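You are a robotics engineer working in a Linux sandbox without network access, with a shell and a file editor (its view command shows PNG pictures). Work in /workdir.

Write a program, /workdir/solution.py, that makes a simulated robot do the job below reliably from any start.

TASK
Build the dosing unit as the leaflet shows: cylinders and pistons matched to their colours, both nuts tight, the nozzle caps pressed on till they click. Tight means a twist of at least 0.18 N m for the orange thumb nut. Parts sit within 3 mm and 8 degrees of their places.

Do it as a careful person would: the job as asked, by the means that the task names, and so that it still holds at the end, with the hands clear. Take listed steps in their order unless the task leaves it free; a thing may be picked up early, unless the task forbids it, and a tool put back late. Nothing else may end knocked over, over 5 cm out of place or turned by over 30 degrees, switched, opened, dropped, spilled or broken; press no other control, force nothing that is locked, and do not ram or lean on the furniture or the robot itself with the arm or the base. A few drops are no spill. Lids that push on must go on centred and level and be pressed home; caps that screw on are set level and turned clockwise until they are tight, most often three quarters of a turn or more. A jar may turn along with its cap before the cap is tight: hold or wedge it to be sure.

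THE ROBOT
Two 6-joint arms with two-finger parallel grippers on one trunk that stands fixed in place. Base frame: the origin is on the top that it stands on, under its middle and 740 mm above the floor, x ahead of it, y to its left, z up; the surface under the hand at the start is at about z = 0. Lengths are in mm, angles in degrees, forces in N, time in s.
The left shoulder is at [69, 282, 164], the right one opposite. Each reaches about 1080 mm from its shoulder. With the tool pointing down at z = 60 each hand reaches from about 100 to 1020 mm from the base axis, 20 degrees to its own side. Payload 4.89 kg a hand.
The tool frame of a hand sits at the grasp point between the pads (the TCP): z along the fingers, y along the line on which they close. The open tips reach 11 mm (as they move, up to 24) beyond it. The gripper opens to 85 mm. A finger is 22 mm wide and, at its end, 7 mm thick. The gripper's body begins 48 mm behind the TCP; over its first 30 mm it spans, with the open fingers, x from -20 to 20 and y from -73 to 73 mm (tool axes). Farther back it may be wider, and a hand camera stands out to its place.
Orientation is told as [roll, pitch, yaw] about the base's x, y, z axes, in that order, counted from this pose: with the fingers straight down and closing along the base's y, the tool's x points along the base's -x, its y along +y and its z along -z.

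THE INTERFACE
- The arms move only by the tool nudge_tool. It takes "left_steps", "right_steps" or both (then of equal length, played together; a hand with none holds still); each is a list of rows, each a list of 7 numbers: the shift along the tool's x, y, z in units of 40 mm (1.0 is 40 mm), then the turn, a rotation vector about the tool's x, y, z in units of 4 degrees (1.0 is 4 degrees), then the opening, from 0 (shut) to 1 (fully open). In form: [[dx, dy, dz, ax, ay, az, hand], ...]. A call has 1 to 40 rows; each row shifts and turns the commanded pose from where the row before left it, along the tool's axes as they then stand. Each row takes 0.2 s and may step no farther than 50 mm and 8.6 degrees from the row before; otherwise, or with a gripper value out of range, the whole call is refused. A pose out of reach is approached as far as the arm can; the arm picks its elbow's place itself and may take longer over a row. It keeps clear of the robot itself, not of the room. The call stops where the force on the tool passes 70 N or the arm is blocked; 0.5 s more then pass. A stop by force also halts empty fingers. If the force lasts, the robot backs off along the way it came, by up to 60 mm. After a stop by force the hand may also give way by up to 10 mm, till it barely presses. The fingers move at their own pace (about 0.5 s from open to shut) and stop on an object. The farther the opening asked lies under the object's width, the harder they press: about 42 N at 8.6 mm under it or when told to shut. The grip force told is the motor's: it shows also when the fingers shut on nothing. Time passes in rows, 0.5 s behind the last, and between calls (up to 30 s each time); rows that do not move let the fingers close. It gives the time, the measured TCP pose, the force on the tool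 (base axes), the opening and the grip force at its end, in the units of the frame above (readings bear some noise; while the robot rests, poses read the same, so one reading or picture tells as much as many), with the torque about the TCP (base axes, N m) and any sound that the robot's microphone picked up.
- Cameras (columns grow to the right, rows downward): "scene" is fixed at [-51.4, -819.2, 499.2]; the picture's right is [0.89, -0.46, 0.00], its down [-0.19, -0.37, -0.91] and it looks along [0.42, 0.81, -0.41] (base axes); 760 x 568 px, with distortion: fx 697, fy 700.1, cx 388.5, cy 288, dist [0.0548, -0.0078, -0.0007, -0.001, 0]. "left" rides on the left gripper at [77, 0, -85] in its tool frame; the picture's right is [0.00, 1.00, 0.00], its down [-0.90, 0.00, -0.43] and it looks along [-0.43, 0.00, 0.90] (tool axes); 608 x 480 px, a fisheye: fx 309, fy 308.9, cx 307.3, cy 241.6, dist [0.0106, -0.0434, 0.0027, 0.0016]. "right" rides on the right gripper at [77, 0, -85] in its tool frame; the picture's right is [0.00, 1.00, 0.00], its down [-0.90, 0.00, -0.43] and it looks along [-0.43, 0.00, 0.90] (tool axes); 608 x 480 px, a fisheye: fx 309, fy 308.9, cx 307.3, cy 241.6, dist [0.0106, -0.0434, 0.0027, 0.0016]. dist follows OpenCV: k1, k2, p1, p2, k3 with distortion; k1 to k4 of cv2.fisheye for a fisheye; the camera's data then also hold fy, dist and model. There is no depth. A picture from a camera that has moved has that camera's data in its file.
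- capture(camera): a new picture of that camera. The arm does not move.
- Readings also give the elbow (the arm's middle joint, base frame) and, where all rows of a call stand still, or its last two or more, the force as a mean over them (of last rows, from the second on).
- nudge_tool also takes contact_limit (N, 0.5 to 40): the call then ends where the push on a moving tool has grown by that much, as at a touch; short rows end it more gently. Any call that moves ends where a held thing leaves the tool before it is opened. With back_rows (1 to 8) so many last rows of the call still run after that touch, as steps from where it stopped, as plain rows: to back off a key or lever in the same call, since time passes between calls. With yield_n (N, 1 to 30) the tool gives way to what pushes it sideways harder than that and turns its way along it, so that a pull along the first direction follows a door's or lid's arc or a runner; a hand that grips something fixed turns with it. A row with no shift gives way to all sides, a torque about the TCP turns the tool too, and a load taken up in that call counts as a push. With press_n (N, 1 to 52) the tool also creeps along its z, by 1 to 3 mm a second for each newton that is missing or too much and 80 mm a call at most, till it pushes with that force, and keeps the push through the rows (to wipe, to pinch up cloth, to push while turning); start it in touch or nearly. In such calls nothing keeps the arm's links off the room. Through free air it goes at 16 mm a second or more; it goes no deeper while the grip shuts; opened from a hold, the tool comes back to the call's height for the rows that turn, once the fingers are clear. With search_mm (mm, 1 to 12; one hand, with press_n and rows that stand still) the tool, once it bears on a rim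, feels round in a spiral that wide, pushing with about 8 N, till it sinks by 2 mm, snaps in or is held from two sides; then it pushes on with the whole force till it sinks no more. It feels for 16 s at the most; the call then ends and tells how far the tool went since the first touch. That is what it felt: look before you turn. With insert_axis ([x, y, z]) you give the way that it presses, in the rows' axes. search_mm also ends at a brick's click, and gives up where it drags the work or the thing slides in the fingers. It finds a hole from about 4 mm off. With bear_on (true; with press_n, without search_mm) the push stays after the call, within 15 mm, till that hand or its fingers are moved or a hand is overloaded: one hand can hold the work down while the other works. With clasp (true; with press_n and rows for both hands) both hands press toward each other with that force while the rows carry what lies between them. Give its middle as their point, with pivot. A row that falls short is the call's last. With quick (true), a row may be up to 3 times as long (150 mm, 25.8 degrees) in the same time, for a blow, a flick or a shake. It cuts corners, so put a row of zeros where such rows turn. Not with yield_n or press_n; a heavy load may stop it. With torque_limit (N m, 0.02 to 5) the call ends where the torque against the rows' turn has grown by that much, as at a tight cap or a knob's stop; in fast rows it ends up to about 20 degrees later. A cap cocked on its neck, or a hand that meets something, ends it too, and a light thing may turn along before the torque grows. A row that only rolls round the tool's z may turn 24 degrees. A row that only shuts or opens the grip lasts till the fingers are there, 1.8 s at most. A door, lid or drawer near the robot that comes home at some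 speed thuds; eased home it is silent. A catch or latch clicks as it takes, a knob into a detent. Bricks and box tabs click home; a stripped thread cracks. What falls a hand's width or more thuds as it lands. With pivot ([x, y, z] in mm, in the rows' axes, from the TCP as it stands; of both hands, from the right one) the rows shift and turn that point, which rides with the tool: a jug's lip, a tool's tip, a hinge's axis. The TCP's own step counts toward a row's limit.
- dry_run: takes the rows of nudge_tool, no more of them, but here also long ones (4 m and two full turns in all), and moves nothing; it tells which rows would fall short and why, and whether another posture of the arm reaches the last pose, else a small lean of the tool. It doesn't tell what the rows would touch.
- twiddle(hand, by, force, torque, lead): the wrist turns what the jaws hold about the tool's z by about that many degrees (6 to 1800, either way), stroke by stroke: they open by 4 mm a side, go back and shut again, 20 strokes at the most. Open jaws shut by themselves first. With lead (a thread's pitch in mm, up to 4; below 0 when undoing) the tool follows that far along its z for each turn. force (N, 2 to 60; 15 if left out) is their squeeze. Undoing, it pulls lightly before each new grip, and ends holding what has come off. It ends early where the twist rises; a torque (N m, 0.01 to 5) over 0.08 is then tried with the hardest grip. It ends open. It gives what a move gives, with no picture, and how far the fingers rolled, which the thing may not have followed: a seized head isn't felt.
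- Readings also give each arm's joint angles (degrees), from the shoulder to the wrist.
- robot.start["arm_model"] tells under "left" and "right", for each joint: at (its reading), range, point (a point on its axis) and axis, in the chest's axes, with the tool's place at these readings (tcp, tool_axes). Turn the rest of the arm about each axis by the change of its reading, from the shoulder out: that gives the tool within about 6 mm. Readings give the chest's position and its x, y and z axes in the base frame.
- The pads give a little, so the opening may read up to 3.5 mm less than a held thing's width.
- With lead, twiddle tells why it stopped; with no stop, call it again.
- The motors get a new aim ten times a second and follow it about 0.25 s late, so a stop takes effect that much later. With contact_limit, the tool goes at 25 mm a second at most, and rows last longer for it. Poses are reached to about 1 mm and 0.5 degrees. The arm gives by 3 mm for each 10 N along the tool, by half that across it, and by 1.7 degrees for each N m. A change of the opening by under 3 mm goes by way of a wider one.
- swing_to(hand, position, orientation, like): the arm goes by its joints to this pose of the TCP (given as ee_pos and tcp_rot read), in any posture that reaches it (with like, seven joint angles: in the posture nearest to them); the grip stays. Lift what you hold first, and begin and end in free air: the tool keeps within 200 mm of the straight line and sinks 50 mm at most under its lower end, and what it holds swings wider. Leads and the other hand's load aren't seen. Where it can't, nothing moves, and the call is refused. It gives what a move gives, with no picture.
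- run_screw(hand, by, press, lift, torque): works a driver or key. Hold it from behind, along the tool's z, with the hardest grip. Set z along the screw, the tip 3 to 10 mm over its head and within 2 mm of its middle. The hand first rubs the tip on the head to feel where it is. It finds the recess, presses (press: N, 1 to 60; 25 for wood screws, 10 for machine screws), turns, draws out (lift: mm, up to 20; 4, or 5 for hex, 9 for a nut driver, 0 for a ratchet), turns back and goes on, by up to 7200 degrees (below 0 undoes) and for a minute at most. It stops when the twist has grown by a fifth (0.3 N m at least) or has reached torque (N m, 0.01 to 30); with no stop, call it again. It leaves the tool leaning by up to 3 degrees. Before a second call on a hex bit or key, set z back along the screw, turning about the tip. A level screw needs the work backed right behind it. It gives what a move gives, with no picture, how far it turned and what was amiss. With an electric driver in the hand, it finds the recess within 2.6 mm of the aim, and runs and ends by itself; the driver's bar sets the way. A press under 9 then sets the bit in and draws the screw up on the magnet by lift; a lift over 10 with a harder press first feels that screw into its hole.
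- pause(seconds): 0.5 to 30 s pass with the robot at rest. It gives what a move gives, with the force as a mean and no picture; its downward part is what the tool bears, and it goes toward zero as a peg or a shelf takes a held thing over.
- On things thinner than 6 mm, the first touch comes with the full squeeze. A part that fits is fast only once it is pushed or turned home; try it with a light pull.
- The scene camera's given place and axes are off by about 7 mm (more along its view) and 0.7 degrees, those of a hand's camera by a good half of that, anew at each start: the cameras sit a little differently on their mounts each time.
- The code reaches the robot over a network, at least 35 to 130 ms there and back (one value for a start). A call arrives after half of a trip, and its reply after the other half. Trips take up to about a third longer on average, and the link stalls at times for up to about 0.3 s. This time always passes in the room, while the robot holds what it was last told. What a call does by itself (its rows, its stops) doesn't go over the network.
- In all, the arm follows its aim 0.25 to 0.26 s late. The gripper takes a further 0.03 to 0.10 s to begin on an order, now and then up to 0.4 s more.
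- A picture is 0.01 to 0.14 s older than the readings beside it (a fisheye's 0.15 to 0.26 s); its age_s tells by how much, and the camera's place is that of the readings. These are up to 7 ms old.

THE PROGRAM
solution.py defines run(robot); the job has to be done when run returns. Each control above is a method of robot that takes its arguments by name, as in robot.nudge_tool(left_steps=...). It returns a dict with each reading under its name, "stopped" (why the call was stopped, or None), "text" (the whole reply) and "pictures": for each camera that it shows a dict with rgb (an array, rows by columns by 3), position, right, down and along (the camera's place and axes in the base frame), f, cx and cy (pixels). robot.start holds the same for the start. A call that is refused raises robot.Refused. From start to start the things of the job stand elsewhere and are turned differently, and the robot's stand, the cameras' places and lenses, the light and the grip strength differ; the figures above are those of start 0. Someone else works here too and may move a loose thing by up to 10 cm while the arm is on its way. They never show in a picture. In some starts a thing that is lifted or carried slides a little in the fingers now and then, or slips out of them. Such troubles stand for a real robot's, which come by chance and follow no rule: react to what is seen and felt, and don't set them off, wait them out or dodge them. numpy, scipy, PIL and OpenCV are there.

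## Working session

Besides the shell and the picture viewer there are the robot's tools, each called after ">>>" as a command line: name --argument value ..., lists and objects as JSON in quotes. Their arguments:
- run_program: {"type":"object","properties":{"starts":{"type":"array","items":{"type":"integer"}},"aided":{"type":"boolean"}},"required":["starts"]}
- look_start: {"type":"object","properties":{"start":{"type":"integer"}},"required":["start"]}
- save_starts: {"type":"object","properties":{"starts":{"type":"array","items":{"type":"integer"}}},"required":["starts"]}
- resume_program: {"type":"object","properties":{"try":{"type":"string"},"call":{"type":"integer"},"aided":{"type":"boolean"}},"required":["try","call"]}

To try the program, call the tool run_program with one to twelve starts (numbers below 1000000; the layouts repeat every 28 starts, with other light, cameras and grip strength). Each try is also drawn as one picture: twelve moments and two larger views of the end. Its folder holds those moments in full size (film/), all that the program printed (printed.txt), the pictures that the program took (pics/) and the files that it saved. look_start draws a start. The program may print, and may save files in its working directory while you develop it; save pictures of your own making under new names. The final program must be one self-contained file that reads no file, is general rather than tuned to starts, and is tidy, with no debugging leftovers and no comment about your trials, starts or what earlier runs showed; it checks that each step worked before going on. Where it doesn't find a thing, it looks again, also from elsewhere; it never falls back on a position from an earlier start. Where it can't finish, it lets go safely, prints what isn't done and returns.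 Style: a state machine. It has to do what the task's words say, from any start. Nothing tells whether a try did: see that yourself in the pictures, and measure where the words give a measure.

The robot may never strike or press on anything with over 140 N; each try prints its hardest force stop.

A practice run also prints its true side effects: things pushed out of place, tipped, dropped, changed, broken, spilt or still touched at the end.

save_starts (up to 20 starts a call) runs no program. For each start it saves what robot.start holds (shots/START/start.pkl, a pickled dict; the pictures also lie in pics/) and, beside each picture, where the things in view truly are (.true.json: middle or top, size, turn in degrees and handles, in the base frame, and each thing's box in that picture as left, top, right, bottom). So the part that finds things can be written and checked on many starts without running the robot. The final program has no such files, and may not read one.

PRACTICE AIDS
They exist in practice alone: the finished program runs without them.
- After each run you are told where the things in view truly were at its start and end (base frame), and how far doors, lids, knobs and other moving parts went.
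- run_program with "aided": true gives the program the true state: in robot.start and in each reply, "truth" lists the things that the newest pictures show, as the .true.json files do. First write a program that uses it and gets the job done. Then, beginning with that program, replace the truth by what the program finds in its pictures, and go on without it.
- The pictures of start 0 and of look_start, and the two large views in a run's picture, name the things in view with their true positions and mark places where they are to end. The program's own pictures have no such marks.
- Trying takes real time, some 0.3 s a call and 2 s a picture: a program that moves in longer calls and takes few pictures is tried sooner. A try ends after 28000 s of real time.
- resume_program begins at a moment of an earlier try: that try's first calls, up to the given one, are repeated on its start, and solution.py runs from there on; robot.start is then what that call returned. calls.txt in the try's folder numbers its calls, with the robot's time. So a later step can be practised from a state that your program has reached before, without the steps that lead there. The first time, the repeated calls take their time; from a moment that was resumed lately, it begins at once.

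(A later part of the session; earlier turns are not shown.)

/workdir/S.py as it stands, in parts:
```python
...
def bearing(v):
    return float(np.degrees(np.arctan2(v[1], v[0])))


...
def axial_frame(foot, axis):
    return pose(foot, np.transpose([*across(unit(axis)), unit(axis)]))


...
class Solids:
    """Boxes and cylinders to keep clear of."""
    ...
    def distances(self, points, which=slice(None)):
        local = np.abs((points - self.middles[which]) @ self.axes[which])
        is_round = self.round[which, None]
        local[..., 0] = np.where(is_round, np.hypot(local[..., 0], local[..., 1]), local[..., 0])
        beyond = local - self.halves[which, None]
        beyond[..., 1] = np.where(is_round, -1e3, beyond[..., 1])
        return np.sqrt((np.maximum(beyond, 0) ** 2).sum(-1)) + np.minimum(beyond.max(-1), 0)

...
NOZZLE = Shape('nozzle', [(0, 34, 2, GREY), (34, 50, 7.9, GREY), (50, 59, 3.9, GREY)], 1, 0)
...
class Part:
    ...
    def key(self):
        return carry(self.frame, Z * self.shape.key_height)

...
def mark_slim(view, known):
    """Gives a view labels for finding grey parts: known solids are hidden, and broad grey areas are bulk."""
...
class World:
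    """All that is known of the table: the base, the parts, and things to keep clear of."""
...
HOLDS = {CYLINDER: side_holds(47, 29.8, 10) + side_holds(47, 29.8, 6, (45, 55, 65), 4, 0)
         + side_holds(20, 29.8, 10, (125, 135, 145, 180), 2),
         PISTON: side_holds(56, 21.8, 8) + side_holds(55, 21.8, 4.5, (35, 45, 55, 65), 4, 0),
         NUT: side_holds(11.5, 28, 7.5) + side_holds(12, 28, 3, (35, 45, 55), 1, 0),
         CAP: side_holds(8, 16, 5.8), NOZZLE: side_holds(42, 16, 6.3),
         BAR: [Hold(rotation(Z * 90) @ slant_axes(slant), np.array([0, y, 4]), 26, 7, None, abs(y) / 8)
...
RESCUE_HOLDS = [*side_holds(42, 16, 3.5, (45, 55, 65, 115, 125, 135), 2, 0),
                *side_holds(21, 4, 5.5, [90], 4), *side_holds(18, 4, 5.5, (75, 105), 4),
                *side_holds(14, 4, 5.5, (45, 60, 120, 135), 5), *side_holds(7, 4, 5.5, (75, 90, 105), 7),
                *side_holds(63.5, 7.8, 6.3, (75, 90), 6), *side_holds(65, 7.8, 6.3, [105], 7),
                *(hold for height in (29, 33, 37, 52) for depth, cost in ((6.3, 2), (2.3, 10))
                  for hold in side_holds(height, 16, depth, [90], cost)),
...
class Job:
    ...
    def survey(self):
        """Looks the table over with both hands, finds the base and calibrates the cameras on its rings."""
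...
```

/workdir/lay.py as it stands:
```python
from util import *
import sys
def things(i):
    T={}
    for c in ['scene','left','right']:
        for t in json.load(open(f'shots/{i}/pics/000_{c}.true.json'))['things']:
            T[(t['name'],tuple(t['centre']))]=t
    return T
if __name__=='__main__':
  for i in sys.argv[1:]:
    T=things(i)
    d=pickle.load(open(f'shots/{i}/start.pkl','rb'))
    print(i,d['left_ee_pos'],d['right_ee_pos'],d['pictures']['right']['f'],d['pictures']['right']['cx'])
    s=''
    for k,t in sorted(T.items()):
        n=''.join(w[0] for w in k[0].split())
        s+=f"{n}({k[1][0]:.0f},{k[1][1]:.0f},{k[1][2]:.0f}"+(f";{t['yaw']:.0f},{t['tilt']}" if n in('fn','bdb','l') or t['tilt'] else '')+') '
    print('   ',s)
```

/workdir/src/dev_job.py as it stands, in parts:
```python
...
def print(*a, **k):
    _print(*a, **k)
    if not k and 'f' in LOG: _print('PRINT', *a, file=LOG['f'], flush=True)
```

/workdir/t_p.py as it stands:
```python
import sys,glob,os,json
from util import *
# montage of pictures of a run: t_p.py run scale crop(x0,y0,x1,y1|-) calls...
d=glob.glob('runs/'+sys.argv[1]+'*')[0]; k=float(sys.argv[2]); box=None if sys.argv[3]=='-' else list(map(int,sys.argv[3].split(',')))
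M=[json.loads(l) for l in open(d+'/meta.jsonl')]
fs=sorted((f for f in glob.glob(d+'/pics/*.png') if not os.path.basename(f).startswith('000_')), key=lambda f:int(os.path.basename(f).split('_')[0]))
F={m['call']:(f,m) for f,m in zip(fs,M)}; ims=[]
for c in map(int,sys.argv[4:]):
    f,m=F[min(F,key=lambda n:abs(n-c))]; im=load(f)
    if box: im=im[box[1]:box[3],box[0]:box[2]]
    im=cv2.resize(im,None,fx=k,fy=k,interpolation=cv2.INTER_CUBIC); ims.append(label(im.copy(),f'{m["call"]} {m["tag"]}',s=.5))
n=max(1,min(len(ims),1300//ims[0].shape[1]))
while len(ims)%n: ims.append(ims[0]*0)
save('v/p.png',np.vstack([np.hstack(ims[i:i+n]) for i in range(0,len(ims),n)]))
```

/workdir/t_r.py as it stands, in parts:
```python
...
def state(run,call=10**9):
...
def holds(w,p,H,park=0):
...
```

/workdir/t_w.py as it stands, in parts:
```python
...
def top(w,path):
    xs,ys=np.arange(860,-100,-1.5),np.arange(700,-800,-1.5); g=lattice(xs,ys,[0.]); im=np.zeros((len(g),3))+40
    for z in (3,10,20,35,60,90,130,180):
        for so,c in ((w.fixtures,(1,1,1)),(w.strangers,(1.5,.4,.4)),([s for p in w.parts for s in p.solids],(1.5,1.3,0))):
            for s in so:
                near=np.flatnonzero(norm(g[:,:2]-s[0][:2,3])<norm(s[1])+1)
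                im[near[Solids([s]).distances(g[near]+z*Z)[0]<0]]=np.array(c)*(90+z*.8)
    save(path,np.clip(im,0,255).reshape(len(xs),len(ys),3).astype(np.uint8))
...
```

>>> run_program --starts '[3024,3025,3026,3027,3028,3030,3031,3032,3035,3037,3038,3039]' --aided true

```text
start 3024: the simulator could not run this start; take another

start 3025: the simulator could not run this start; take another

start 3026: the simulator could not run this start; take another

start 3027: the simulator could not run this start; take another

start 3028: the simulator could not run this start; take another

start 3030: the simulator could not run this start; take another

start 3031: the simulator could not run this start; take another

start 3032: the simulator could not run this start; take another

start 3035: the simulator could not run this start; take another

start 3037: the simulator could not run this start; take another

start 3038: the simulator could not run this start; take another

start 3039: the simulator could not run this start; take another
```

```bash
cd /workdir; free -m; ps aux --sort=-rss | head -5 | cut -c1-150; ls runs | tail -5; python3 -c "import solution; print('imports')"
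```

```text
               total        used        free      shared  buff/cache   available
Mem:            3984         340        3677          13         183        3644
Swap:              0           0           0
USER       PID %CPU %MEM    VSZ   RSS TTY      STAT START   TIME COMMAND
root         1  0.3  0.3  66520 14488 ?        S<Ll Dec22   2:22 /process_api --firecracker-init --addr 0.0.0.0:2024 --max-ws-buffer-size 32768 --bloc
agent    12898  0.0  0.1   7112  4224 ?        R    04:44   0:00 ps aux --sort=-rss
agent    12900  0.0  0.0   7696  3340 ?        S    04:44   0:00 cut -c1-150
023_start3032
023_start3035
023_start3037
023_start3038
023_start3039
imports
```

>>> run_program --starts '[3052]' --aided true

```text
start 3052: the program ran to its end; ended at 990 s after 295 calls; force stops 0; side effects: none; picture: runs/024_start3052/film.png
truly, at the start (base frame, mm): red pump cylinder middle [413.0, 143.0, 28.0], turned 10.0 degrees; red piston middle [464.0, -208.0, 36.0], turned -49.0 degrees; filling nozzle middle [470.0, 68.0, 8.0], turned -32.0 degrees; green pump cylinder middle [452.0, 236.0, 28.0], turned -98.0 degrees; green piston middle [460.0, -323.0, 36.0], turned -48.0 degrees; filling nozzle middle [508.0, -222.0, 8.0], turned -155.0 degrees; yellow pump cylinder middle [361.0, 113.0, 28.0], turned 168.0 degrees; yellow piston middle [319.0, -96.0, 36.0], turned -144.0 degrees; filling nozzle middle [527.0, -12.0, 8.0], turned 11.0 degrees; black drive bar middle [261.0, -53.0, 16.0], turned -94.0 degrees; purple nozzle cap middle [212.0, -337.0, 8.0], turned -159.0 degrees; purple nozzle cap middle [514.0, -382.0, 8.0], turned -43.0 degrees; purple nozzle cap middle [259.0, -194.0, 8.0], turned -135.0 degrees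; orange thumb nut middle [271.0, 162.0, 9.0], turned 87.0 degrees; orange thumb nut middle [339.0, 227.0, 9.0], turned -152.0 degrees; leaflet middle [636.0, -110.0, 133.0], turned -90.0 degrees
truly, at the end (base frame, mm): red pump cylinder middle [425.0, -56.0, 40.0], turned -19.0 degrees; red piston middle [425.0, -56.0, 58.0], turned -19.0 degrees; filling nozzle middle [357.0, -56.0, 62.0], turned 49.0 degrees; green pump cylinder middle [425.0, -109.0, 40.0], turned -143.0 degrees; green piston middle [425.0, -109.0, 58.0], turned -19.0 degrees; filling nozzle middle [357.0, -110.0, 62.0], turned 66.0 degrees; yellow pump cylinder middle [425.0, -165.0, 40.0], turned 148.0 degrees; yellow piston middle [425.0, -164.0, 58.0], turned -145.0 degrees; filling nozzle middle [527.0, -12.0, 8.0], turned 11.0 degrees; black drive bar middle [425.0, -109.0, 91.0], turned -90.0 degrees; purple nozzle cap middle [212.0, -337.0, 8.0], turned -159.0 degrees; purple nozzle cap middle [514.0, -382.0, 8.0], turned -43.0 degrees; purple nozzle cap middle [259.0, -194.0, 8.0], turned -135.0 degrees; orange thumb nut middle [425.0, -208.0, 104.0], turned 8.0 degrees; orange thumb nut middle [425.0, -12.0, 104.0], turned 106.0 degrees; worn roller middle [427.0, -520.0, 11.0], turned 90.0 degrees
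transfer: the left arm did not get through: stopped in row 13 (left hand): the held thing left the tool; the commanded pose is now the measured one
no grip was found for the nozzle
no grip was found for the nozzle
no grip was found for the nozzle
no grip was found for the nozzle
Not done: nozzle, cap, cap, cap
```

```bash
cd /workdir; ls -la runs/023_start3024 runs/023_start3039 | head -20; cut -c1-190 runs/024_start3052/log.txt | sed -n '/^base/,+1p;/^== .*nozzle/,$p' | grep -v "lead nozzle 0\.[0-5]" | head -70
```

```text
runs/023_start3024:
total 188
drwxr-xr-x  4 agent agent   4096 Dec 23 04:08 .
drwxr-xr-x 81 agent agent   4096 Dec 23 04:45 ..
drwxr-xr-x  2 agent agent   4096 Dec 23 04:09 .link
-rw-r--r--  1 agent agent   1023 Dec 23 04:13 log.txt
-rw-r--r--  1 agent agent  58072 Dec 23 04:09 meta.jsonl
-rw-r--r--  1 agent agent   3689 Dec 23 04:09 moves.txt
drwxr-xr-x  2 agent agent   4096 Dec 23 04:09 pics
-rw-r--r--  1 agent agent      0 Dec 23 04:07 printed.txt
-rw-r--r--  1 agent agent 105477 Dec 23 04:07 solution.py

runs/023_start3039:
total 188
drwxr-xr-x  4 agent agent   4096 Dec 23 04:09 .
drwxr-xr-x 81 agent agent   4096 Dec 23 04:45 ..
drwxr-xr-x  2 agent agent   4096 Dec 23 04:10 .link
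-rw-r--r--  1 agent agent   1003 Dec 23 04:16 log.txt
-rw-r--r--  1 agent agent  58081 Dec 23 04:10 meta.jsonl
-rw-r--r--  1 agent agent   3706 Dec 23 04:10 moves.txt
base [ 424.99 -110.05    0.  ] 0.06482704949285256 wall 744.0 strangers 14
   yellow cylinder (array([360.65, 112.9 ,  39.15]), array([ 0., -0.,  1.]))
== t688 call 206 nozzle [ 502.67 -210.37    7.9 ] right c6 slant 90 g14/8 lift 0.0 to [345.  182.    7.9]
recheck nozzle 1.01 [ 502.6  -210.51    7.9 ] [-0.42  0.91  0.  ]
insert nozzle nudge 0 0 height -0.1 lift 0.0 off [-0.81 -1.44] 
recheck nozzle 0.3 [342.87 139.47   7.9 ] [ 0.01 -1.    0.  ]
   other 0.91 [340.18 138.63   7.9 ] [-0.02 -1.    0.  ]
== t734 call 223 nozzle [340.18 138.63   7.9 ] left c17 slant -45 g14/8 lift 15.0 to [ 356.99 -110.12   32.  ]
recheck nozzle 0.85 [340.45 138.99   7.9 ] [-0.02 -1.    0.  ]
insert nozzle nudge 0 0 height 16.0 lift 15.0 off [-0.7   0.31] 
   seat nozzle shift [0.44 0.58 0.07] share 0.72 True
   (choose took 12s cpu)
== t771 call 240 nozzle [462.98  56.73   7.9 ] left c4 slant 105 g14/8 lift 0.0 to [522.  215.    7.9]
recheck nozzle 1.09 [463.14  57.25   7.9 ] [-0.54 -0.84  0.  ]
    249 nudge_tool stopped in row 13 (left hand): the held thing left the tool; the commanded pose is now the measured one [485.9, 211.7, 52.4] 0.0 
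!! SETBACK in transfer: the left arm did not get through: stopped in row 13 (left hand): the held thing left the tool; the commanded pose is now the measured one
PRINT transfer: the left arm did not get through: stopped in row 13 (left hand): the held thing left the tool; the commanded pose is now the measured one
** recover done t802 call 250
   lead nozzle 0.9 [523.27 173.63   7.9 ] [-0.93 -0.38  0.  ]
** find done t820 call 258
== t820 call 258 nozzle [523.27 173.63   7.9 ] right c22 slant 65 g14/8 lift 12.0 to [356.93 -56.12  32.  ]
recheck nozzle 0.91 [523.13 173.74   7.9 ] [-0.92 -0.38  0.  ]
insert nozzle nudge 0 0 height 12.9 lift 12.0 off [-0.38 -0.77] 
   seat nozzle shift [-0.22  0.24 -0.39] share 0.7 True
PRINT no grip was found for the nozzle
   (choose took 15s cpu)
   lead nozzle 0.92 [529.47 -24.79   7.9 ] [ 0.17 -0.99  0.  ]
** find done t897 call 282
PRINT no grip was found for the nozzle
   (choose took 16s cpu)
   lead nozzle 0.93 [529.39 -24.82   7.9 ] [ 0.17 -0.99  0.  ]
** find done t932 call 288
PRINT no grip was found for the nozzle
   (choose took 14s cpu)
   lead nozzle 0.93 [529.5  -24.77   7.9 ] [ 0.17 -0.99  0.  ]
** find done t967 call 294
PRINT no grip was found for the nozzle
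   (choose took 16s cpu)
PRINT Not done: nozzle, cap, cap, cap
** finish done t990 call 295
```

```bash
cd /workdir && cut -c1-200 runs/023_start3024/log.txt | tail -8; tail -3 runs/023_start3024/moves.txt | cut -c1-200; ls -la runs/023_start3024/.link; for d in runs/023*; do echo $d $(wc -l < $d/log.txt) $(wc -l < $d/moves.txt) $(stat -c %y $d/log.txt | cut -c12-19) $(stat -c %y $d/solution.py | cut -c12-19); done; dmesg 2>/dev/null | tail -5
```

```text
      bar lead 12.0 0.89 0.92 [260.53 -53.31  15.3 ]
      bar lead 0 0.85 0.42 [260.89 -53.14   6.38]
   lead drive bar 1.1 [260.53 -53.31  15.3 ] [0.01 0.   1.  ]
   lead nut 1.11 [338.4  226.72  11.7 ] [ 0. -0.  1.]
   lead nut 1.0 [270.46 162.48  11.7 ] [0. 0. 1.]
   lead cap 1.19 [ 211.8  -336.05    7.8 ] [0. 0. 1.]
   lead cap 1.11 [ 259.28 -193.96    7.8 ] [0. 0. 1.]
   lead cap 0.99 [ 514.15 -381.35    7.8 ] [ 0. -0.  1.]
46 survey nudge_tool right 17 t 83.5 [343.6, -106.2, 189.8] [0.1, -29.7, 0.1] F [0.6, 0.2, -0.6] M [-0.01, 0.0, -0.02] gap 85.5 0.0  
48 survey nudge_tool right 9 t 85.9 [343.9, -106.6, 330.8] [0.2, -0.3, 0.3] F [-0.3, 0.0, 0.7] M [-0.03, 0.01, 0.01] gap 85.5 0.0  
50 survey nudge_tool right 15 t 90.1 [400.5, -503.4, 396.6] [-0.1, 0.0, -30.3] F [0.2, -0.2, 0.2] M [-0.01, 0.03, 0.0] gap 85.5 0.0  
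total 420
drwxr-xr-x 2 agent agent 4096 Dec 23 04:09 .
drwxr-xr-x 4 agent agent 4096 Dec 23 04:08 ..
-rw-r--r-- 1 agent agent 5186 Jan  1  1970 answer0
-rw-r--r-- 1 agent agent 3836 Jan  1  1970 answer1
-rw-r--r-- 1 agent agent 2361 Jan  1  1970 answer10
-rw-r--r-- 1 agent agent 3868 Jan  1  1970 answer11
-rw-r--r-- 1 agent agent 2361 Jan  1  1970 answer12
-rw-r--r-- 1 agent agent 3874 Jan  1  1970 answer13
-rw-r--r-- 1 agent agent 2359 Jan  1  1970 answer14
-rw-r--r-- 1 agent agent 3864 Jan  1  1970 answer15
-rw-r--r-- 1 agent agent 2361 Jan  1  1970 answer16
-rw-r--r-- 1 agent agent 3862 Jan  1  1970 answer17
-rw-r--r-- 1 agent agent 2361 Jan  1  1970 answer18
-rw-r--r-- 1 agent agent 3866 Jan  1  1970 answer19
-rw-r--r-- 1 agent agent 3850 Jan  1  1970 answer2
-rw-r--r-- 1 agent agent 2361 Jan  1  1970 answer20
-rw-r--r-- 1 agent agent 3882 Jan  1  1970 answer21
-rw-r--r-- 1 agent agent 2361 Jan  1  1970 answer22
-rw-r--r-- 1 agent agent 3870 Jan  1  1970 answer23
-rw-r--r-- 1 agent agent 2361 Jan  1  1970 answer24
-rw-r--r-- 1 agent agent 3866 Jan  1  1970 answer25
-rw-r--r-- 1 agent agent 2361 Jan  1  1970 answer26
-rw-r--r-- 1 agent agent 3874 Jan  1  1970 answer27
-rw-r--r-- 1 agent agent 3877 Jan  1  1970 answer28
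-rw-r--r-- 1 agent agent 2368 Jan  1  1970 answer29
-rw-r--r-- 1 agent agent 3856 Jan  1  1970 answer3
-rw-r--r-- 1 agent agent 3861 Jan  1  1970 answer30
-rw-r--r-- 1 agent agent 2368 Jan  1  1970 answer31
-rw-r--r-- 1 agent agent 3856 Jan  1  1970 answer32
-rw-r--r-- 1 agent agent 2363 Jan  1  1970 answer33
-rw-r--r-- 1 agent agent 3872 Jan  1  1970 answer34
-rw-r--r-- 1 agent agent 2363 Jan  1  1970 answer35
-rw-r--r-- 1 agent agent 3874 Jan  1  1970 answer36
-rw-r--r-- 1 agent agent 2363 Jan  1  1970 answer37
-rw-r--r-- 1 agent agent 3866 Jan  1  1970 answer38
-rw-r--r-- 1 agent agent 2363 Jan  1  1970 answer39
-rw-r--r-- 1 agent agent 3868 Jan  1  1970 answer4
-rw-r--r-- 1 agent agent 3860 Jan  1  1970 answer40
-rw-r--r-- 1 agent agent 2363 Jan  1  1970 answer41
-rw-r--r-- 1 agent agent 3854 Jan  1  1970 answer42
-rw-r--r-- 1 agent agent 2363 Jan  1  1970 answer43
-rw-r--r-- 1 agent agent 3870 Jan  1  1970 answer44
-rw-r--r-- 1 agent agent 2363 Jan  1  1970 answer45
-rw-r--r-- 1 agent agent 3872 Jan  1  1970 answer46
-rw-r--r-- 1 agent agent 2363 Jan  1  1970 answer47
-rw-r--r-- 1 agent agent 3874 Jan  1  1970 answer48
-rw-r--r-- 1 agent agent 2363 Jan  1  1970 answer49
-rw-r--r-- 1 agent agent 3862 Jan  1  1970 answer5
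-rw-r--r-- 1 agent agent 3868 Jan  1  1970 answer50
-rw-r--r-- 1 agent agent 2359 Jan  1  1970 answer6
-rw-r--r-- 1 agent agent 3858 Jan  1  1970 answer7
-rw-r--r-- 1 agent agent 2359 Jan  1  1970 answer8
-rw-r--r-- 1 agent agent 3864 Jan  1  1970 answer9
-rw-r--r-- 1 agent agent  369 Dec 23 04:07 call1
-rw-r--r-- 1 agent agent   62 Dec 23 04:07 call10
-rw-r--r-- 1 agent agent 1376 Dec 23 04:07 call11
-rw-r--r-- 1 agent agent   62 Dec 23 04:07 call12
-rw-r--r-- 1 agent agent 2895 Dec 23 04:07 call13
-rw-r--r-- 1 agent agent   62 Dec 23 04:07 call14
-rw-r--r-- 1 agent agent 1870 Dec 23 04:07 call15
-rw-r--r-- 1 agent agent   62 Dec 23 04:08 call16
-rw-r--r-- 1 agent agent 1082 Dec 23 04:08 call17
-rw-r--r-- 1 agent agent   62 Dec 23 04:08 call18
-rw-r--r-- 1 agent agent 2318 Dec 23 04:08 call19
-rw-r--r-- 1 agent agent 1612 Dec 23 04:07 call2
-rw-r--r-- 1 agent agent   62 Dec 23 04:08 call20
-rw-r--r-- 1 agent agent 2363 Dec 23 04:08 call21
-rw-r--r-- 1 agent agent   62 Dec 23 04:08 call22
-rw-r--r-- 1 agent agent 2288 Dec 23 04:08 call23
-rw-r--r-- 1 agent agent   62 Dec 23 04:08 call24
-rw-r--r-- 1 agent agent 1180 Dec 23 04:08 call25
-rw-r--r-- 1 agent agent   62 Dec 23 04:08 call26
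-rw-r--r-- 1 agent agent 2876 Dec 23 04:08 call27
-rw-r--r-- 1 agent agent 1188 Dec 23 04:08 call28
-rw-r--r-- 1 agent agent   63 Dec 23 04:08 call29
-rw-r--r-- 1 agent agent  390 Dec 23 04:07 call3
-rw-r--r-- 1 agent agent 1225 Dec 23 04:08 call30
-rw-r--r-- 1 agent agent   63 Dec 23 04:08 call31
-rw-r--r-- 1 agent agent 1505 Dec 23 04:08 call32
-rw-r--r-- 1 agent agent   63 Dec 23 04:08 call33
-rw-r--r-- 1 agent agent 1374 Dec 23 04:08 call34
-rw-r--r-- 1 agent agent   63 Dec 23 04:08 call35
-rw-r--r-- 1 agent agent 2760 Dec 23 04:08 call36
-rw-r--r-- 1 agent agent   63 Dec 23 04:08 call37
-rw-r--r-- 1 agent agent 1449 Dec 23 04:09 call38
-rw-r--r-- 1 agent agent   63 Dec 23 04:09 call39
-rw-r--r-- 1 agent agent 2042 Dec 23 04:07 call4
-rw-r--r-- 1 agent agent 1104 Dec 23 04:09 call40
-rw-r--r-- 1 agent agent   63 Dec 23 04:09 call41
-rw-r--r-- 1 agent agent 2380 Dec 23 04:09 call42
-rw-r--r-- 1 agent agent   63 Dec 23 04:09 call43
-rw-r--r-- 1 agent agent 2396 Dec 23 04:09 call44
-rw-r--r-- 1 agent agent   63 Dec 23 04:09 call45
-rw-r--r-- 1 agent agent 2240 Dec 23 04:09 call46
-rw-r--r-- 1 agent agent   63 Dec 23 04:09 call47
-rw-r--r-- 1 agent agent 1179 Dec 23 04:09 call48
-rw-r--r-- 1 agent agent   63 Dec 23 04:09 call49
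-rw-r--r-- 1 agent agent 1177 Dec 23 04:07 call5
-rw-r--r-- 1 agent agent 2003 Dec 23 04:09 call50
-rw-r--r-- 1 agent agent   62 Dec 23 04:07 call6
-rw-r--r-- 1 agent agent 1238 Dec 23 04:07 call7
-rw-r--r-- 1 agent agent   62 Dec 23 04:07 call8
-rw-r--r-- 1 agent agent 1530 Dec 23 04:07 call9
-rw-r--r-- 1 agent agent    5 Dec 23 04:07 pid
-rw-r--r-- 1 agent agent    0 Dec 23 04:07 up
runs/023_start3024 16 28 04:13:41 04:07:27
runs/023_start3025 16 28 04:13:43 04:07:27
runs/023_start3026 37 28 04:43:59 04:08:18
runs/023_start3027 37 28 04:43:55 04:08:17
runs/023_start3028 16 28 04:15:32 04:07:51
runs/023_start3030 16 28 04:15:41 04:08:20
runs/023_start3031 37 28 04:43:24 04:07:26
runs/023_start3032 16 28 04:15:38 04:07:50
runs/023_start3035 16 28 04:14:07 04:07:26
runs/023_start3037 37 28 04:43:43 04:07:48
runs/023_start3038 16 28 04:14:50 04:07:49
runs/023_start3039 16 28 04:16:08 04:08:20
```

```bash
cd /workdir && cat > t_e13.py <<'EOF'
import t_w
from t_r import *
run='024_start3052'
w,m=state(run)
p=[p for p in w.parts if p.shape is NOZZLE and not p.seated][0]
p.frame=axial_frame(np.array([529.47,-24.79,7.9])-42*np.array([.17,-.985,0]),np.array([.17,-.985,0]))
for s in w.fixtures+w.strangers:
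    d=Solids([s]).distances(p.key[None])[0,0]
    if d<70: print(round(d,1),s[0][:3,3].round(),s[1].round(),bearing(s[0][:3,1]))
holds(w,p,[h for h in HOLDS[NOZZLE]+RESCUE_HOLDS if abs(h.axes[2,2])<.5])
t_w.top(w,'v/w.png')
EOF
timeout 550 python3 t_e13.py | cut -c1-150
```

```text
11.1 [ 650. -110.  115.] [ 45. 215. 154.] 90.06482704949285
24.4 [ 676. -110.    6.] [122. 215.   6.] 90.06482704949285
left slant -65 at 42.0 d 6.3 -19.7 {'f': -19.7, 'b': 6.7}
right slant -65 at 42.0 d 6.3 -19.7 {'f': -19.7, 'b': 6.7}
left slant 65 at 42.0 d 6.3 -19.7 {'f': -19.7, 'b': -7.2}
right slant 65 at 42.0 d 6.3 -19.7 {'f': -19.7, 'b': -7.2}
left slant -75 at 42.0 d 6.3 -15.6 {'f': -15.6}
right slant -75 at 42.0 d 6.3 -15.6 {'f': -15.6}
left slant 75 at 42.0 d 6.3 -15.6 {'f': -15.6, 'b': 3.6}
right slant 75 at 42.0 d 6.3 -15.6 {'f': -15.6, 'b': 3.6}
left slant -90 at 42.0 d 6.3 -11.1 {'f': -11.1}
right slant -90 at 42.0 d 6.3 -11.1 {'f': -11.1}
left slant 90 at 42.0 d 6.3 -11.1 {'f': -11.1}
right slant 90 at 42.0 d 6.3 -11.1 {'f': -11.1}
left slant -105 at 42.0 d 6.3 -7.9 {'f': -7.9}
right slant -105 at 42.0 d 6.3 -7.9 {'f': -7.9}
left slant 105 at 42.0 d 6.3 -7.9 {'f': -7.9}
right slant 105 at 42.0 d 6.3 -7.9 {'f': -7.9}
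left slant -115 at 42.0 d 6.3 -7.9 {'f': -7.9}
right slant -115 at 42.0 d 6.3 -7.9 {'f': -7.9}
left slant 115 at 42.0 d 6.3 -7.9 {'f': -7.9}
right slant 115 at 42.0 d 6.3 -7.9 {'f': -7.9}
left slant 65 at 42.0 d 3.5 -1.2 {'fz': -1.2, 'f': -20.9, 'b': -8.4}
right slant 65 at 42.0 d 3.5 -1.2 {'fz': -1.2, 'f': -20.9, 'b': -8.4}
left slant -65 at 42.0 d 3.5 -1.2 {'fz': -1.2, 'f': -20.9, 'b': 5.5}
right slant -65 at 42.0 d 3.5 -1.2 {'fz': -1.2, 'f': -20.9, 'b': 5.5}
left slant -115 at 42.0 d 3.5 -1.2 {'fz': -1.2, 'f': -8.3}
right slant -115 at 42.0 d 3.5 -1.2 {'fz': -1.2, 'f': -8.3}
left slant 115 at 42.0 d 3.5 -1.2 {'fz': -1.2, 'f': -8.3}
right slant 115 at 42.0 d 3.5 -1.2 {'fz': -1.2, 'f': -8.3}
left slant 90 at 21.0 d 5.5 -7.7 {'f': -7.7}
right slant 90 at 21.0 d 5.5 -7.7 {'f': -7.7}
left slant -90 at 21.0 d 5.5 -7.7 {'f': -7.7}
right slant -90 at 21.0 d 5.5 -7.7 {'f': -7.7}
left slant 75 at 18.0 d 5.5 -11.7 {'f': -11.7, 'b': 7.4}
right slant 75 at 18.0 d 5.5 -11.7 {'f': -11.7, 'b': 7.4}
left slant -75 at 18.0 d 5.5 -11.7 {'f': -11.7}
right slant -75 at 18.0 d 5.5 -11.7 {'f': -11.7}
left slant 105 at 18.0 d 5.5 -3.0 {'f': -3.0}
right slant 105 at 18.0 d 5.5 -3.0 {'f': -3.0}
left slant -105 at 18.0 d 5.5 -3.0 {'f': -3.0}
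right slant -105 at 18.0 d 5.5 -3.0 {'f': -3.0}
left slant -120 at 14.0 d 5.5 -3.6 {'f': -3.6}
right slant -120 at 14.0 d 5.5 -3.6 {'f': -3.6}
left slant 120 at 14.0 d 5.5 -3.6 {'f': -3.6}
right slant 120 at 14.0 d 5.5 -3.6 {'f': -3.6}
left slant 75 at 7.0 d 5.5 -10.0 {'f': -10.0}
right slant 75 at 7.0 d 5.5 -10.0 {'f': -10.0}
left slant -75 at 7.0 d 5.5 -10.0 {'f': -10.0}
right slant -75 at 7.0 d 5.5 -10.0 {'f': -10.0}
left slant -90 at 7.0 d 5.5 -5.6 {'f': -5.6}
right slant -90 at 7.0 d 5.5 -5.6 {'f': -5.6}
left slant 90 at 7.0 d 5.5 -5.6 {'f': -5.6}
right slant 90 at 7.0 d 5.5 -5.6 {'f': -5.6}
left slant 105 at 7.0 d 5.5 -1.3 {'f': -1.3}
right slant 105 at 7.0 d 5.5 -1.3 {'f': -1.3}
left slant -105 at 7.0 d 5.5 -1.3 {'f': -1.3}
right slant -105 at 7.0 d 5.5 -1.3 {'f': -1.3}
left slant 75 at 63.5 d 6.3 -18.8 {'f': -18.8, 'b': 0.4}
right slant 75 at 63.5 d 6.3 -18.8 {'f': -18.8, 'b': 0.4}
left slant -75 at 63.5 d 6.3 -18.8 {'f': -18.8, 'b': 7.9}
right slant -75 at 63.5 d 6.3 -18.8 {'f': -18.8, 'b': 7.9}
left slant 90 at 63.5 d 6.3 -14.2 {'f': -14.2}
right slant 90 at 63.5 d 6.3 -14.2 {'f': -14.2}
left slant -90 at 63.5 d 6.3 -14.2 {'f': -14.2}
right slant -90 at 63.5 d 6.3 -14.2 {'f': -14.2}
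left slant 105 at 65.0 d 6.3 -10.1 {'f': -10.1}
right slant 105 at 65.0 d 6.3 -10.1 {'f': -10.1}
left slant -105 at 65.0 d 6.3 -10.1 {'f': -10.1}
right slant -105 at 65.0 d 6.3 -10.1 {'f': -10.1}
left slant 90 at 29.0 d 6.3 -9.1 {'f': -9.1}
right slant 90 at 29.0 d 6.3 -9.1 {'f': -9.1}
left slant -90 at 29.0 d 6.3 -9.1 {'f': -9.1}
right slant -90 at 29.0 d 6.3 -9.1 {'f': -9.1}
left slant 90 at 29.0 d 2.3 -2.3 {'fz': 4.2, 'f': -2.3}
right slant 90 at 29.0 d 2.3 -2.3 {'fz': 4.2, 'f': -2.3}
left slant -90 at 29.0 d 2.3 -2.3 {'fz': 4.2, 'f': -2.3}
right slant -90 at 29.0 d 2.3 -2.3 {'fz': 4.2, 'f': -2.3}
left slant 90 at 33.0 d 6.3 -9.7 {'f': -9.7}
right slant 90 at 33.0 d 6.3 -9.7 {'f': -9.7}
left slant -90 at 33.0 d 6.3 -9.7 {'f': -9.7}
right slant -90 at 33.0 d 6.3 -9.7 {'f': -9.7}
left slant 90 at 33.0 d 2.3 -2.9 {'fz': 4.2, 'f': -2.9}
right slant 90 at 33.0 d 2.3 -2.9 {'fz': 4.2, 'f': -2.9}
left slant -90 at 33.0 d 2.3 -2.9 {'fz': 4.2, 'f': -2.9}
right slant -90 at 33.0 d 2.3 -2.9 {'fz': 4.2, 'f': -2.9}
left slant 90 at 37.0 d 6.3 -10.3 {'f': -10.3}
right slant 90 at 37.0 d 6.3 -10.3 {'f': -10.3}
left slant -90 at 37.0 d 6.3 -10.3 {'f': -10.3}
right slant -90 at 37.0 d 6.3 -10.3 {'f': -10.3}
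left slant 90 at 37.0 d 2.3 -3.5 {'fz': 4.2, 'f': -3.5}
right slant 90 at 37.0 d 2.3 -3.5 {'fz': 4.2, 'f': -3.5}
left slant -90 at 37.0 d 2.3 -3.5 {'fz': 4.2, 'f': -3.5}
right slant -90 at 37.0 d 2.3 -3.5 {'fz': 4.2, 'f': -3.5}
left slant 90 at 52.0 d 6.3 -12.6 {'f': -12.6}
right slant 90 at 52.0 d 6.3 -12.6 {'f': -12.6}
left slant -90 at 52.0 d 6.3 -12.6 {'f': -12.6}
right slant -90 at 52.0 d 6.3 -12.6 {'f': -12.6}
left slant 90 at 52.0 d 2.3 -5.8 {'fz': 4.2, 'f': -5.8}
right slant 90 at 52.0 d 2.3 -5.8 {'fz': 4.2, 'f': -5.8}
left slant -90 at 52.0 d 2.3 -5.8 {'fz': 4.2, 'f': -5.8}
right slant -90 at 52.0 d 2.3 -5.8 {'fz': 4.2, 'f': -5.8}
left slant 0 at 42.0 d -4.6 -0.1 {'f': 4.4, 'b': -0.1}
right slant 0 at 42.0 d -4.6 -0.1 {'f': 4.4, 'b': -0.1}
left slant 0 at 42.0 d -4.6 -2.2 {'fz': -2.2, 'f': -2.0, 'b': -24.0}
right slant 0 at 42.0 d -4.6 -2.2 {'fz': -2.2, 'f': -2.0, 'b': -24.0, 'l': -9.2}
left slant 0 at 42.0 d -4.6 0.8 {'f': 0.8, 'b': 3.0}
right slant 0 at 42.0 d -4.6 0.8 {'f': 0.8, 'b': 3.0}
left slant 0 at 42.0 d -4.6 -0.4 {'f': -0.4, 'b': -25.8}
right slant 0 at 42.0 d -4.6 -0.4 {'f': -0.4, 'b': -25.8}
left slant 0 at 42.0 d -4.6 -2.6 {'f': -2.6, 'b': -0.7}
right slant 0 at 42.0 d -4.6 -2.6 {'f': -2.6, 'b': -0.7}
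left slant 0 at 42.0 d -4.6 -3.5 {'f': 6.1, 'b': -3.5}
right slant 0 at 42.0 d -4.6 -3.5 {'f': 6.1, 'b': -3.5}
```

```bash
cd /workdir && cat t_mem.py; python3 t_p.py 024_start3052 1 - 277 279 281 286; grep -h -A3 "^== .*nozzle \[5[23]" runs/*start2800/log.txt | cut -c1-160; python3 -c "
from lay import things
for i in range(28):
    T=things(i); lf=[t for t in T.values() if t['name']=='leaflet']
    if lf:
        c=lf[0]['centre']
        near=[(t['name'],t['centre'],t['yaw']) for t in T.values() if t['name']!='leaflet' and t['centre'][0]>c[0]-96-40 and abs(t['centre'][1]-c[1])<230]
        print(i,c,lf[0]['yaw'],lf[0]['size'],near)
" | cut -c1-220
```

```text
import t_w,sys,resource,time,S
from S import *
def peak(): return resource.getrusage(resource.RUSAGE_SELF).ru_maxrss//1024
for cls,n in ((World,'__init__'),(Job,'take_stock'),(World,'add_strangers')):
    def w(f,n):
        def g(*a):
            t=time.time(); p=peak(); r=f(*a); print(n,p,'->',peak(),'MB',round(time.time()-t,1),'s'); return r
        return g
    setattr(cls,n,w(getattr(cls,n),n))
t_w.world(sys.argv[1])
== t970 call 451 nozzle [530.87 -24.32   7.9 ] left c23 slant F g14/8 lift 0.0 to [480.  173.    7.9]
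recheck nozzle 0.8 0.59 [531.43 -24.78   7.9 ] [ 0.28 -0.96  0.  ]
   other 0.98 0.74 [529.51 -24.92   7.9 ] [ 0.17 -0.98  0.  ]
insert nozzle nudge [0. 0. 0.] height -0.1 lift 0.0 
0 [636.0, -110.0, 133.0] -90.0 [420.0, 193.0, 265.0] [('filling nozzle', [508.0, -222.0, 8.0], -155.0), ('filling nozzle', [527.0, -12.0, 8.0], 11.0)]
1 [636.0, -60.0, 133.0] -90.0 [420.0, 193.0, 265.0] []
2 [514.0, 20.0, 133.0] -86.0 [420.0, 193.0, 265.0] []
4 [580.0, 77.0, 133.0] -91.0 [420.0, 193.0, 265.0] []
5 [621.0, -49.0, 133.0] -89.0 [420.0, 193.0, 265.0] []
6 [636.0, -60.0, 133.0] -90.0 [420.0, 193.0, 265.0] [('filling nozzle', [521.0, -174.0, 8.0], 150.0)]
7 [586.0, -10.0, 133.0] -90.0 [420.0, 193.0, 265.0] [('filling nozzle', [454.0, -117.0, 8.0], 10.0)]
8 [536.0, 40.0, 133.0] -90.0 [420.0, 193.0, 265.0] [('red piston', [401.0, -136.0, 36.0], 96.0), ('filling nozzle', [402.0, -23.0, 8.0], 76.0), ('purple nozzle cap', [412.0, 94.0, 8.0], 27.0)]
9 [586.0, -60.0, 133.0] -90.0 [420.0, 193.0, 265.0] []
10 [636.0, -60.0, 133.0] -90.0 [420.0, 193.0, 265.0] [('purple nozzle cap', [513.0, -108.0, 8.0], -118.0), ('orange thumb nut', [503.0, -31.0, 9.0], 33.0)]
11 [528.0, -115.0, 133.0] -91.0 [420.0, 193.0, 265.0] [('red piston', [395.0, -191.0, 36.0], -172.0), ('purple nozzle cap', [397.0, -120.0, 8.0], 145.0), ('orange thumb nut', [394.0, 30.0, 9.0], -88.0)]
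12 [615.0, -106.0, 133.0] -89.0 [420.0, 193.0, 265.0] []
13 [586.0, -110.0, 133.0] -90.0 [420.0, 193.0, 265.0] []
14 [636.0, 40.0, 133.0] -90.0 [420.0, 193.0, 265.0] []
15 [586.0, -10.0, 133.0] -90.0 [420.0, 193.0, 265.0] [('purple nozzle cap', [454.0, -115.0, 8.0], -96.0)]
16 [636.0, -60.0, 133.0] -90.0 [420.0, 193.0, 265.0] [('filling nozzle', [506.0, -103.0, 8.0], 57.0)]
17 [579.0, -98.0, 133.0] -90.0 [420.0, 193.0, 265.0] [('purple nozzle cap', [447.0, -286.0, 8.0], 66.0), ('purple nozzle cap', [445.0, -158.0, 8.0], 21.0), ('orange thumb nut', [445.0, -63.0, 9.0], -37.0)]
18 [636.0, -60.0, 133.0] -90.0 [420.0, 193.0, 265.0] [('purple nozzle cap', [504.0, -114.0, 8.0], 117.0)]
19 [586.0, -160.0, 133.0] -90.0 [420.0, 193.0, 265.0] [('purple nozzle cap', [454.0, -277.0, 8.0], 108.0)]
20 [616.0, 30.0, 133.0] -89.0 [420.0, 193.0, 265.0] []
21 [636.0, -160.0, 133.0] -90.0 [420.0, 193.0, 265.0] [('filling nozzle', [516.0, -120.0, 8.0], 156.0)]
22 [634.0, -99.0, 133.0] -90.0 [420.0, 193.0, 265.0] [('green piston', [502.0, -197.0, 36.0], -99.0)]
23 [636.0, -10.0, 133.0] -90.0 [420.0, 193.0, 265.0] []
24 [636.0, -60.0, 133.0] -90.0 [420.0, 193.0, 265.0] [('red pump cylinder', [501.0, -55.0, 28.0], -51.0)]
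26 [620.0, 3.0, 133.0] -93.0 [420.0, 193.0, 265.0] [('green piston', [486.0, -139.0, 36.0], 83.0)]
27 [568.0, -144.0, 133.0] -92.0 [420.0, 193.0, 265.0] []
```

View /workdir/v/p.png

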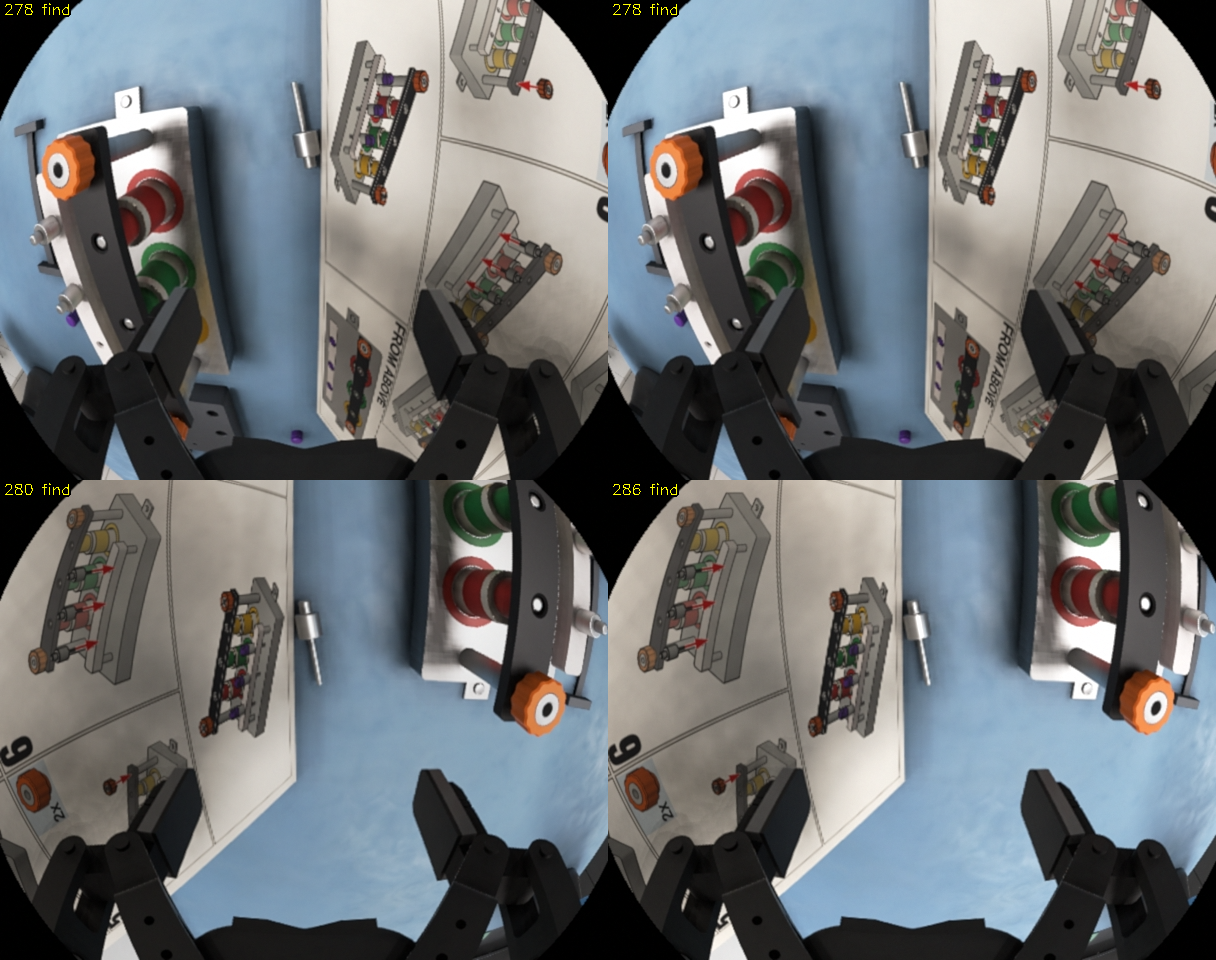

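```bash
cd /workdir && timeout 550 python3 t_mem.py 024_start3052; python3 - <<'EOF'
import resource
import S
print('import',resource.getrusage(resource.RUSAGE_SELF).ru_maxrss//1024)
import dv
V,U=dv.survey(S,'024_start3052'); print('views',resource.getrusage(resource.RUSAGE_SELF).ru_maxrss//1024,len(V))
w=S.World(U['right'][0],V); v=V[0]; S.mark_slim(v,w.screens)
for k,a in vars(v).items():
    if hasattr(a,'nbytes') and a.nbytes>1e5: print(k,a.dtype,a.nbytes//1000)
EOF
```

```text
__init__ 231 -> 238 MB 2.0 s
take_stock 238 -> 389 MB 66.3 s
add_strangers 389 -> 393 MB 1.6 s
import 103
views 230 22
image float32 3502
labels uint8 291
fingers bool 291
slim uint8 291
girth float64 2334
grain complex64 2334
busy float32 1167
rgb uint8 875
```

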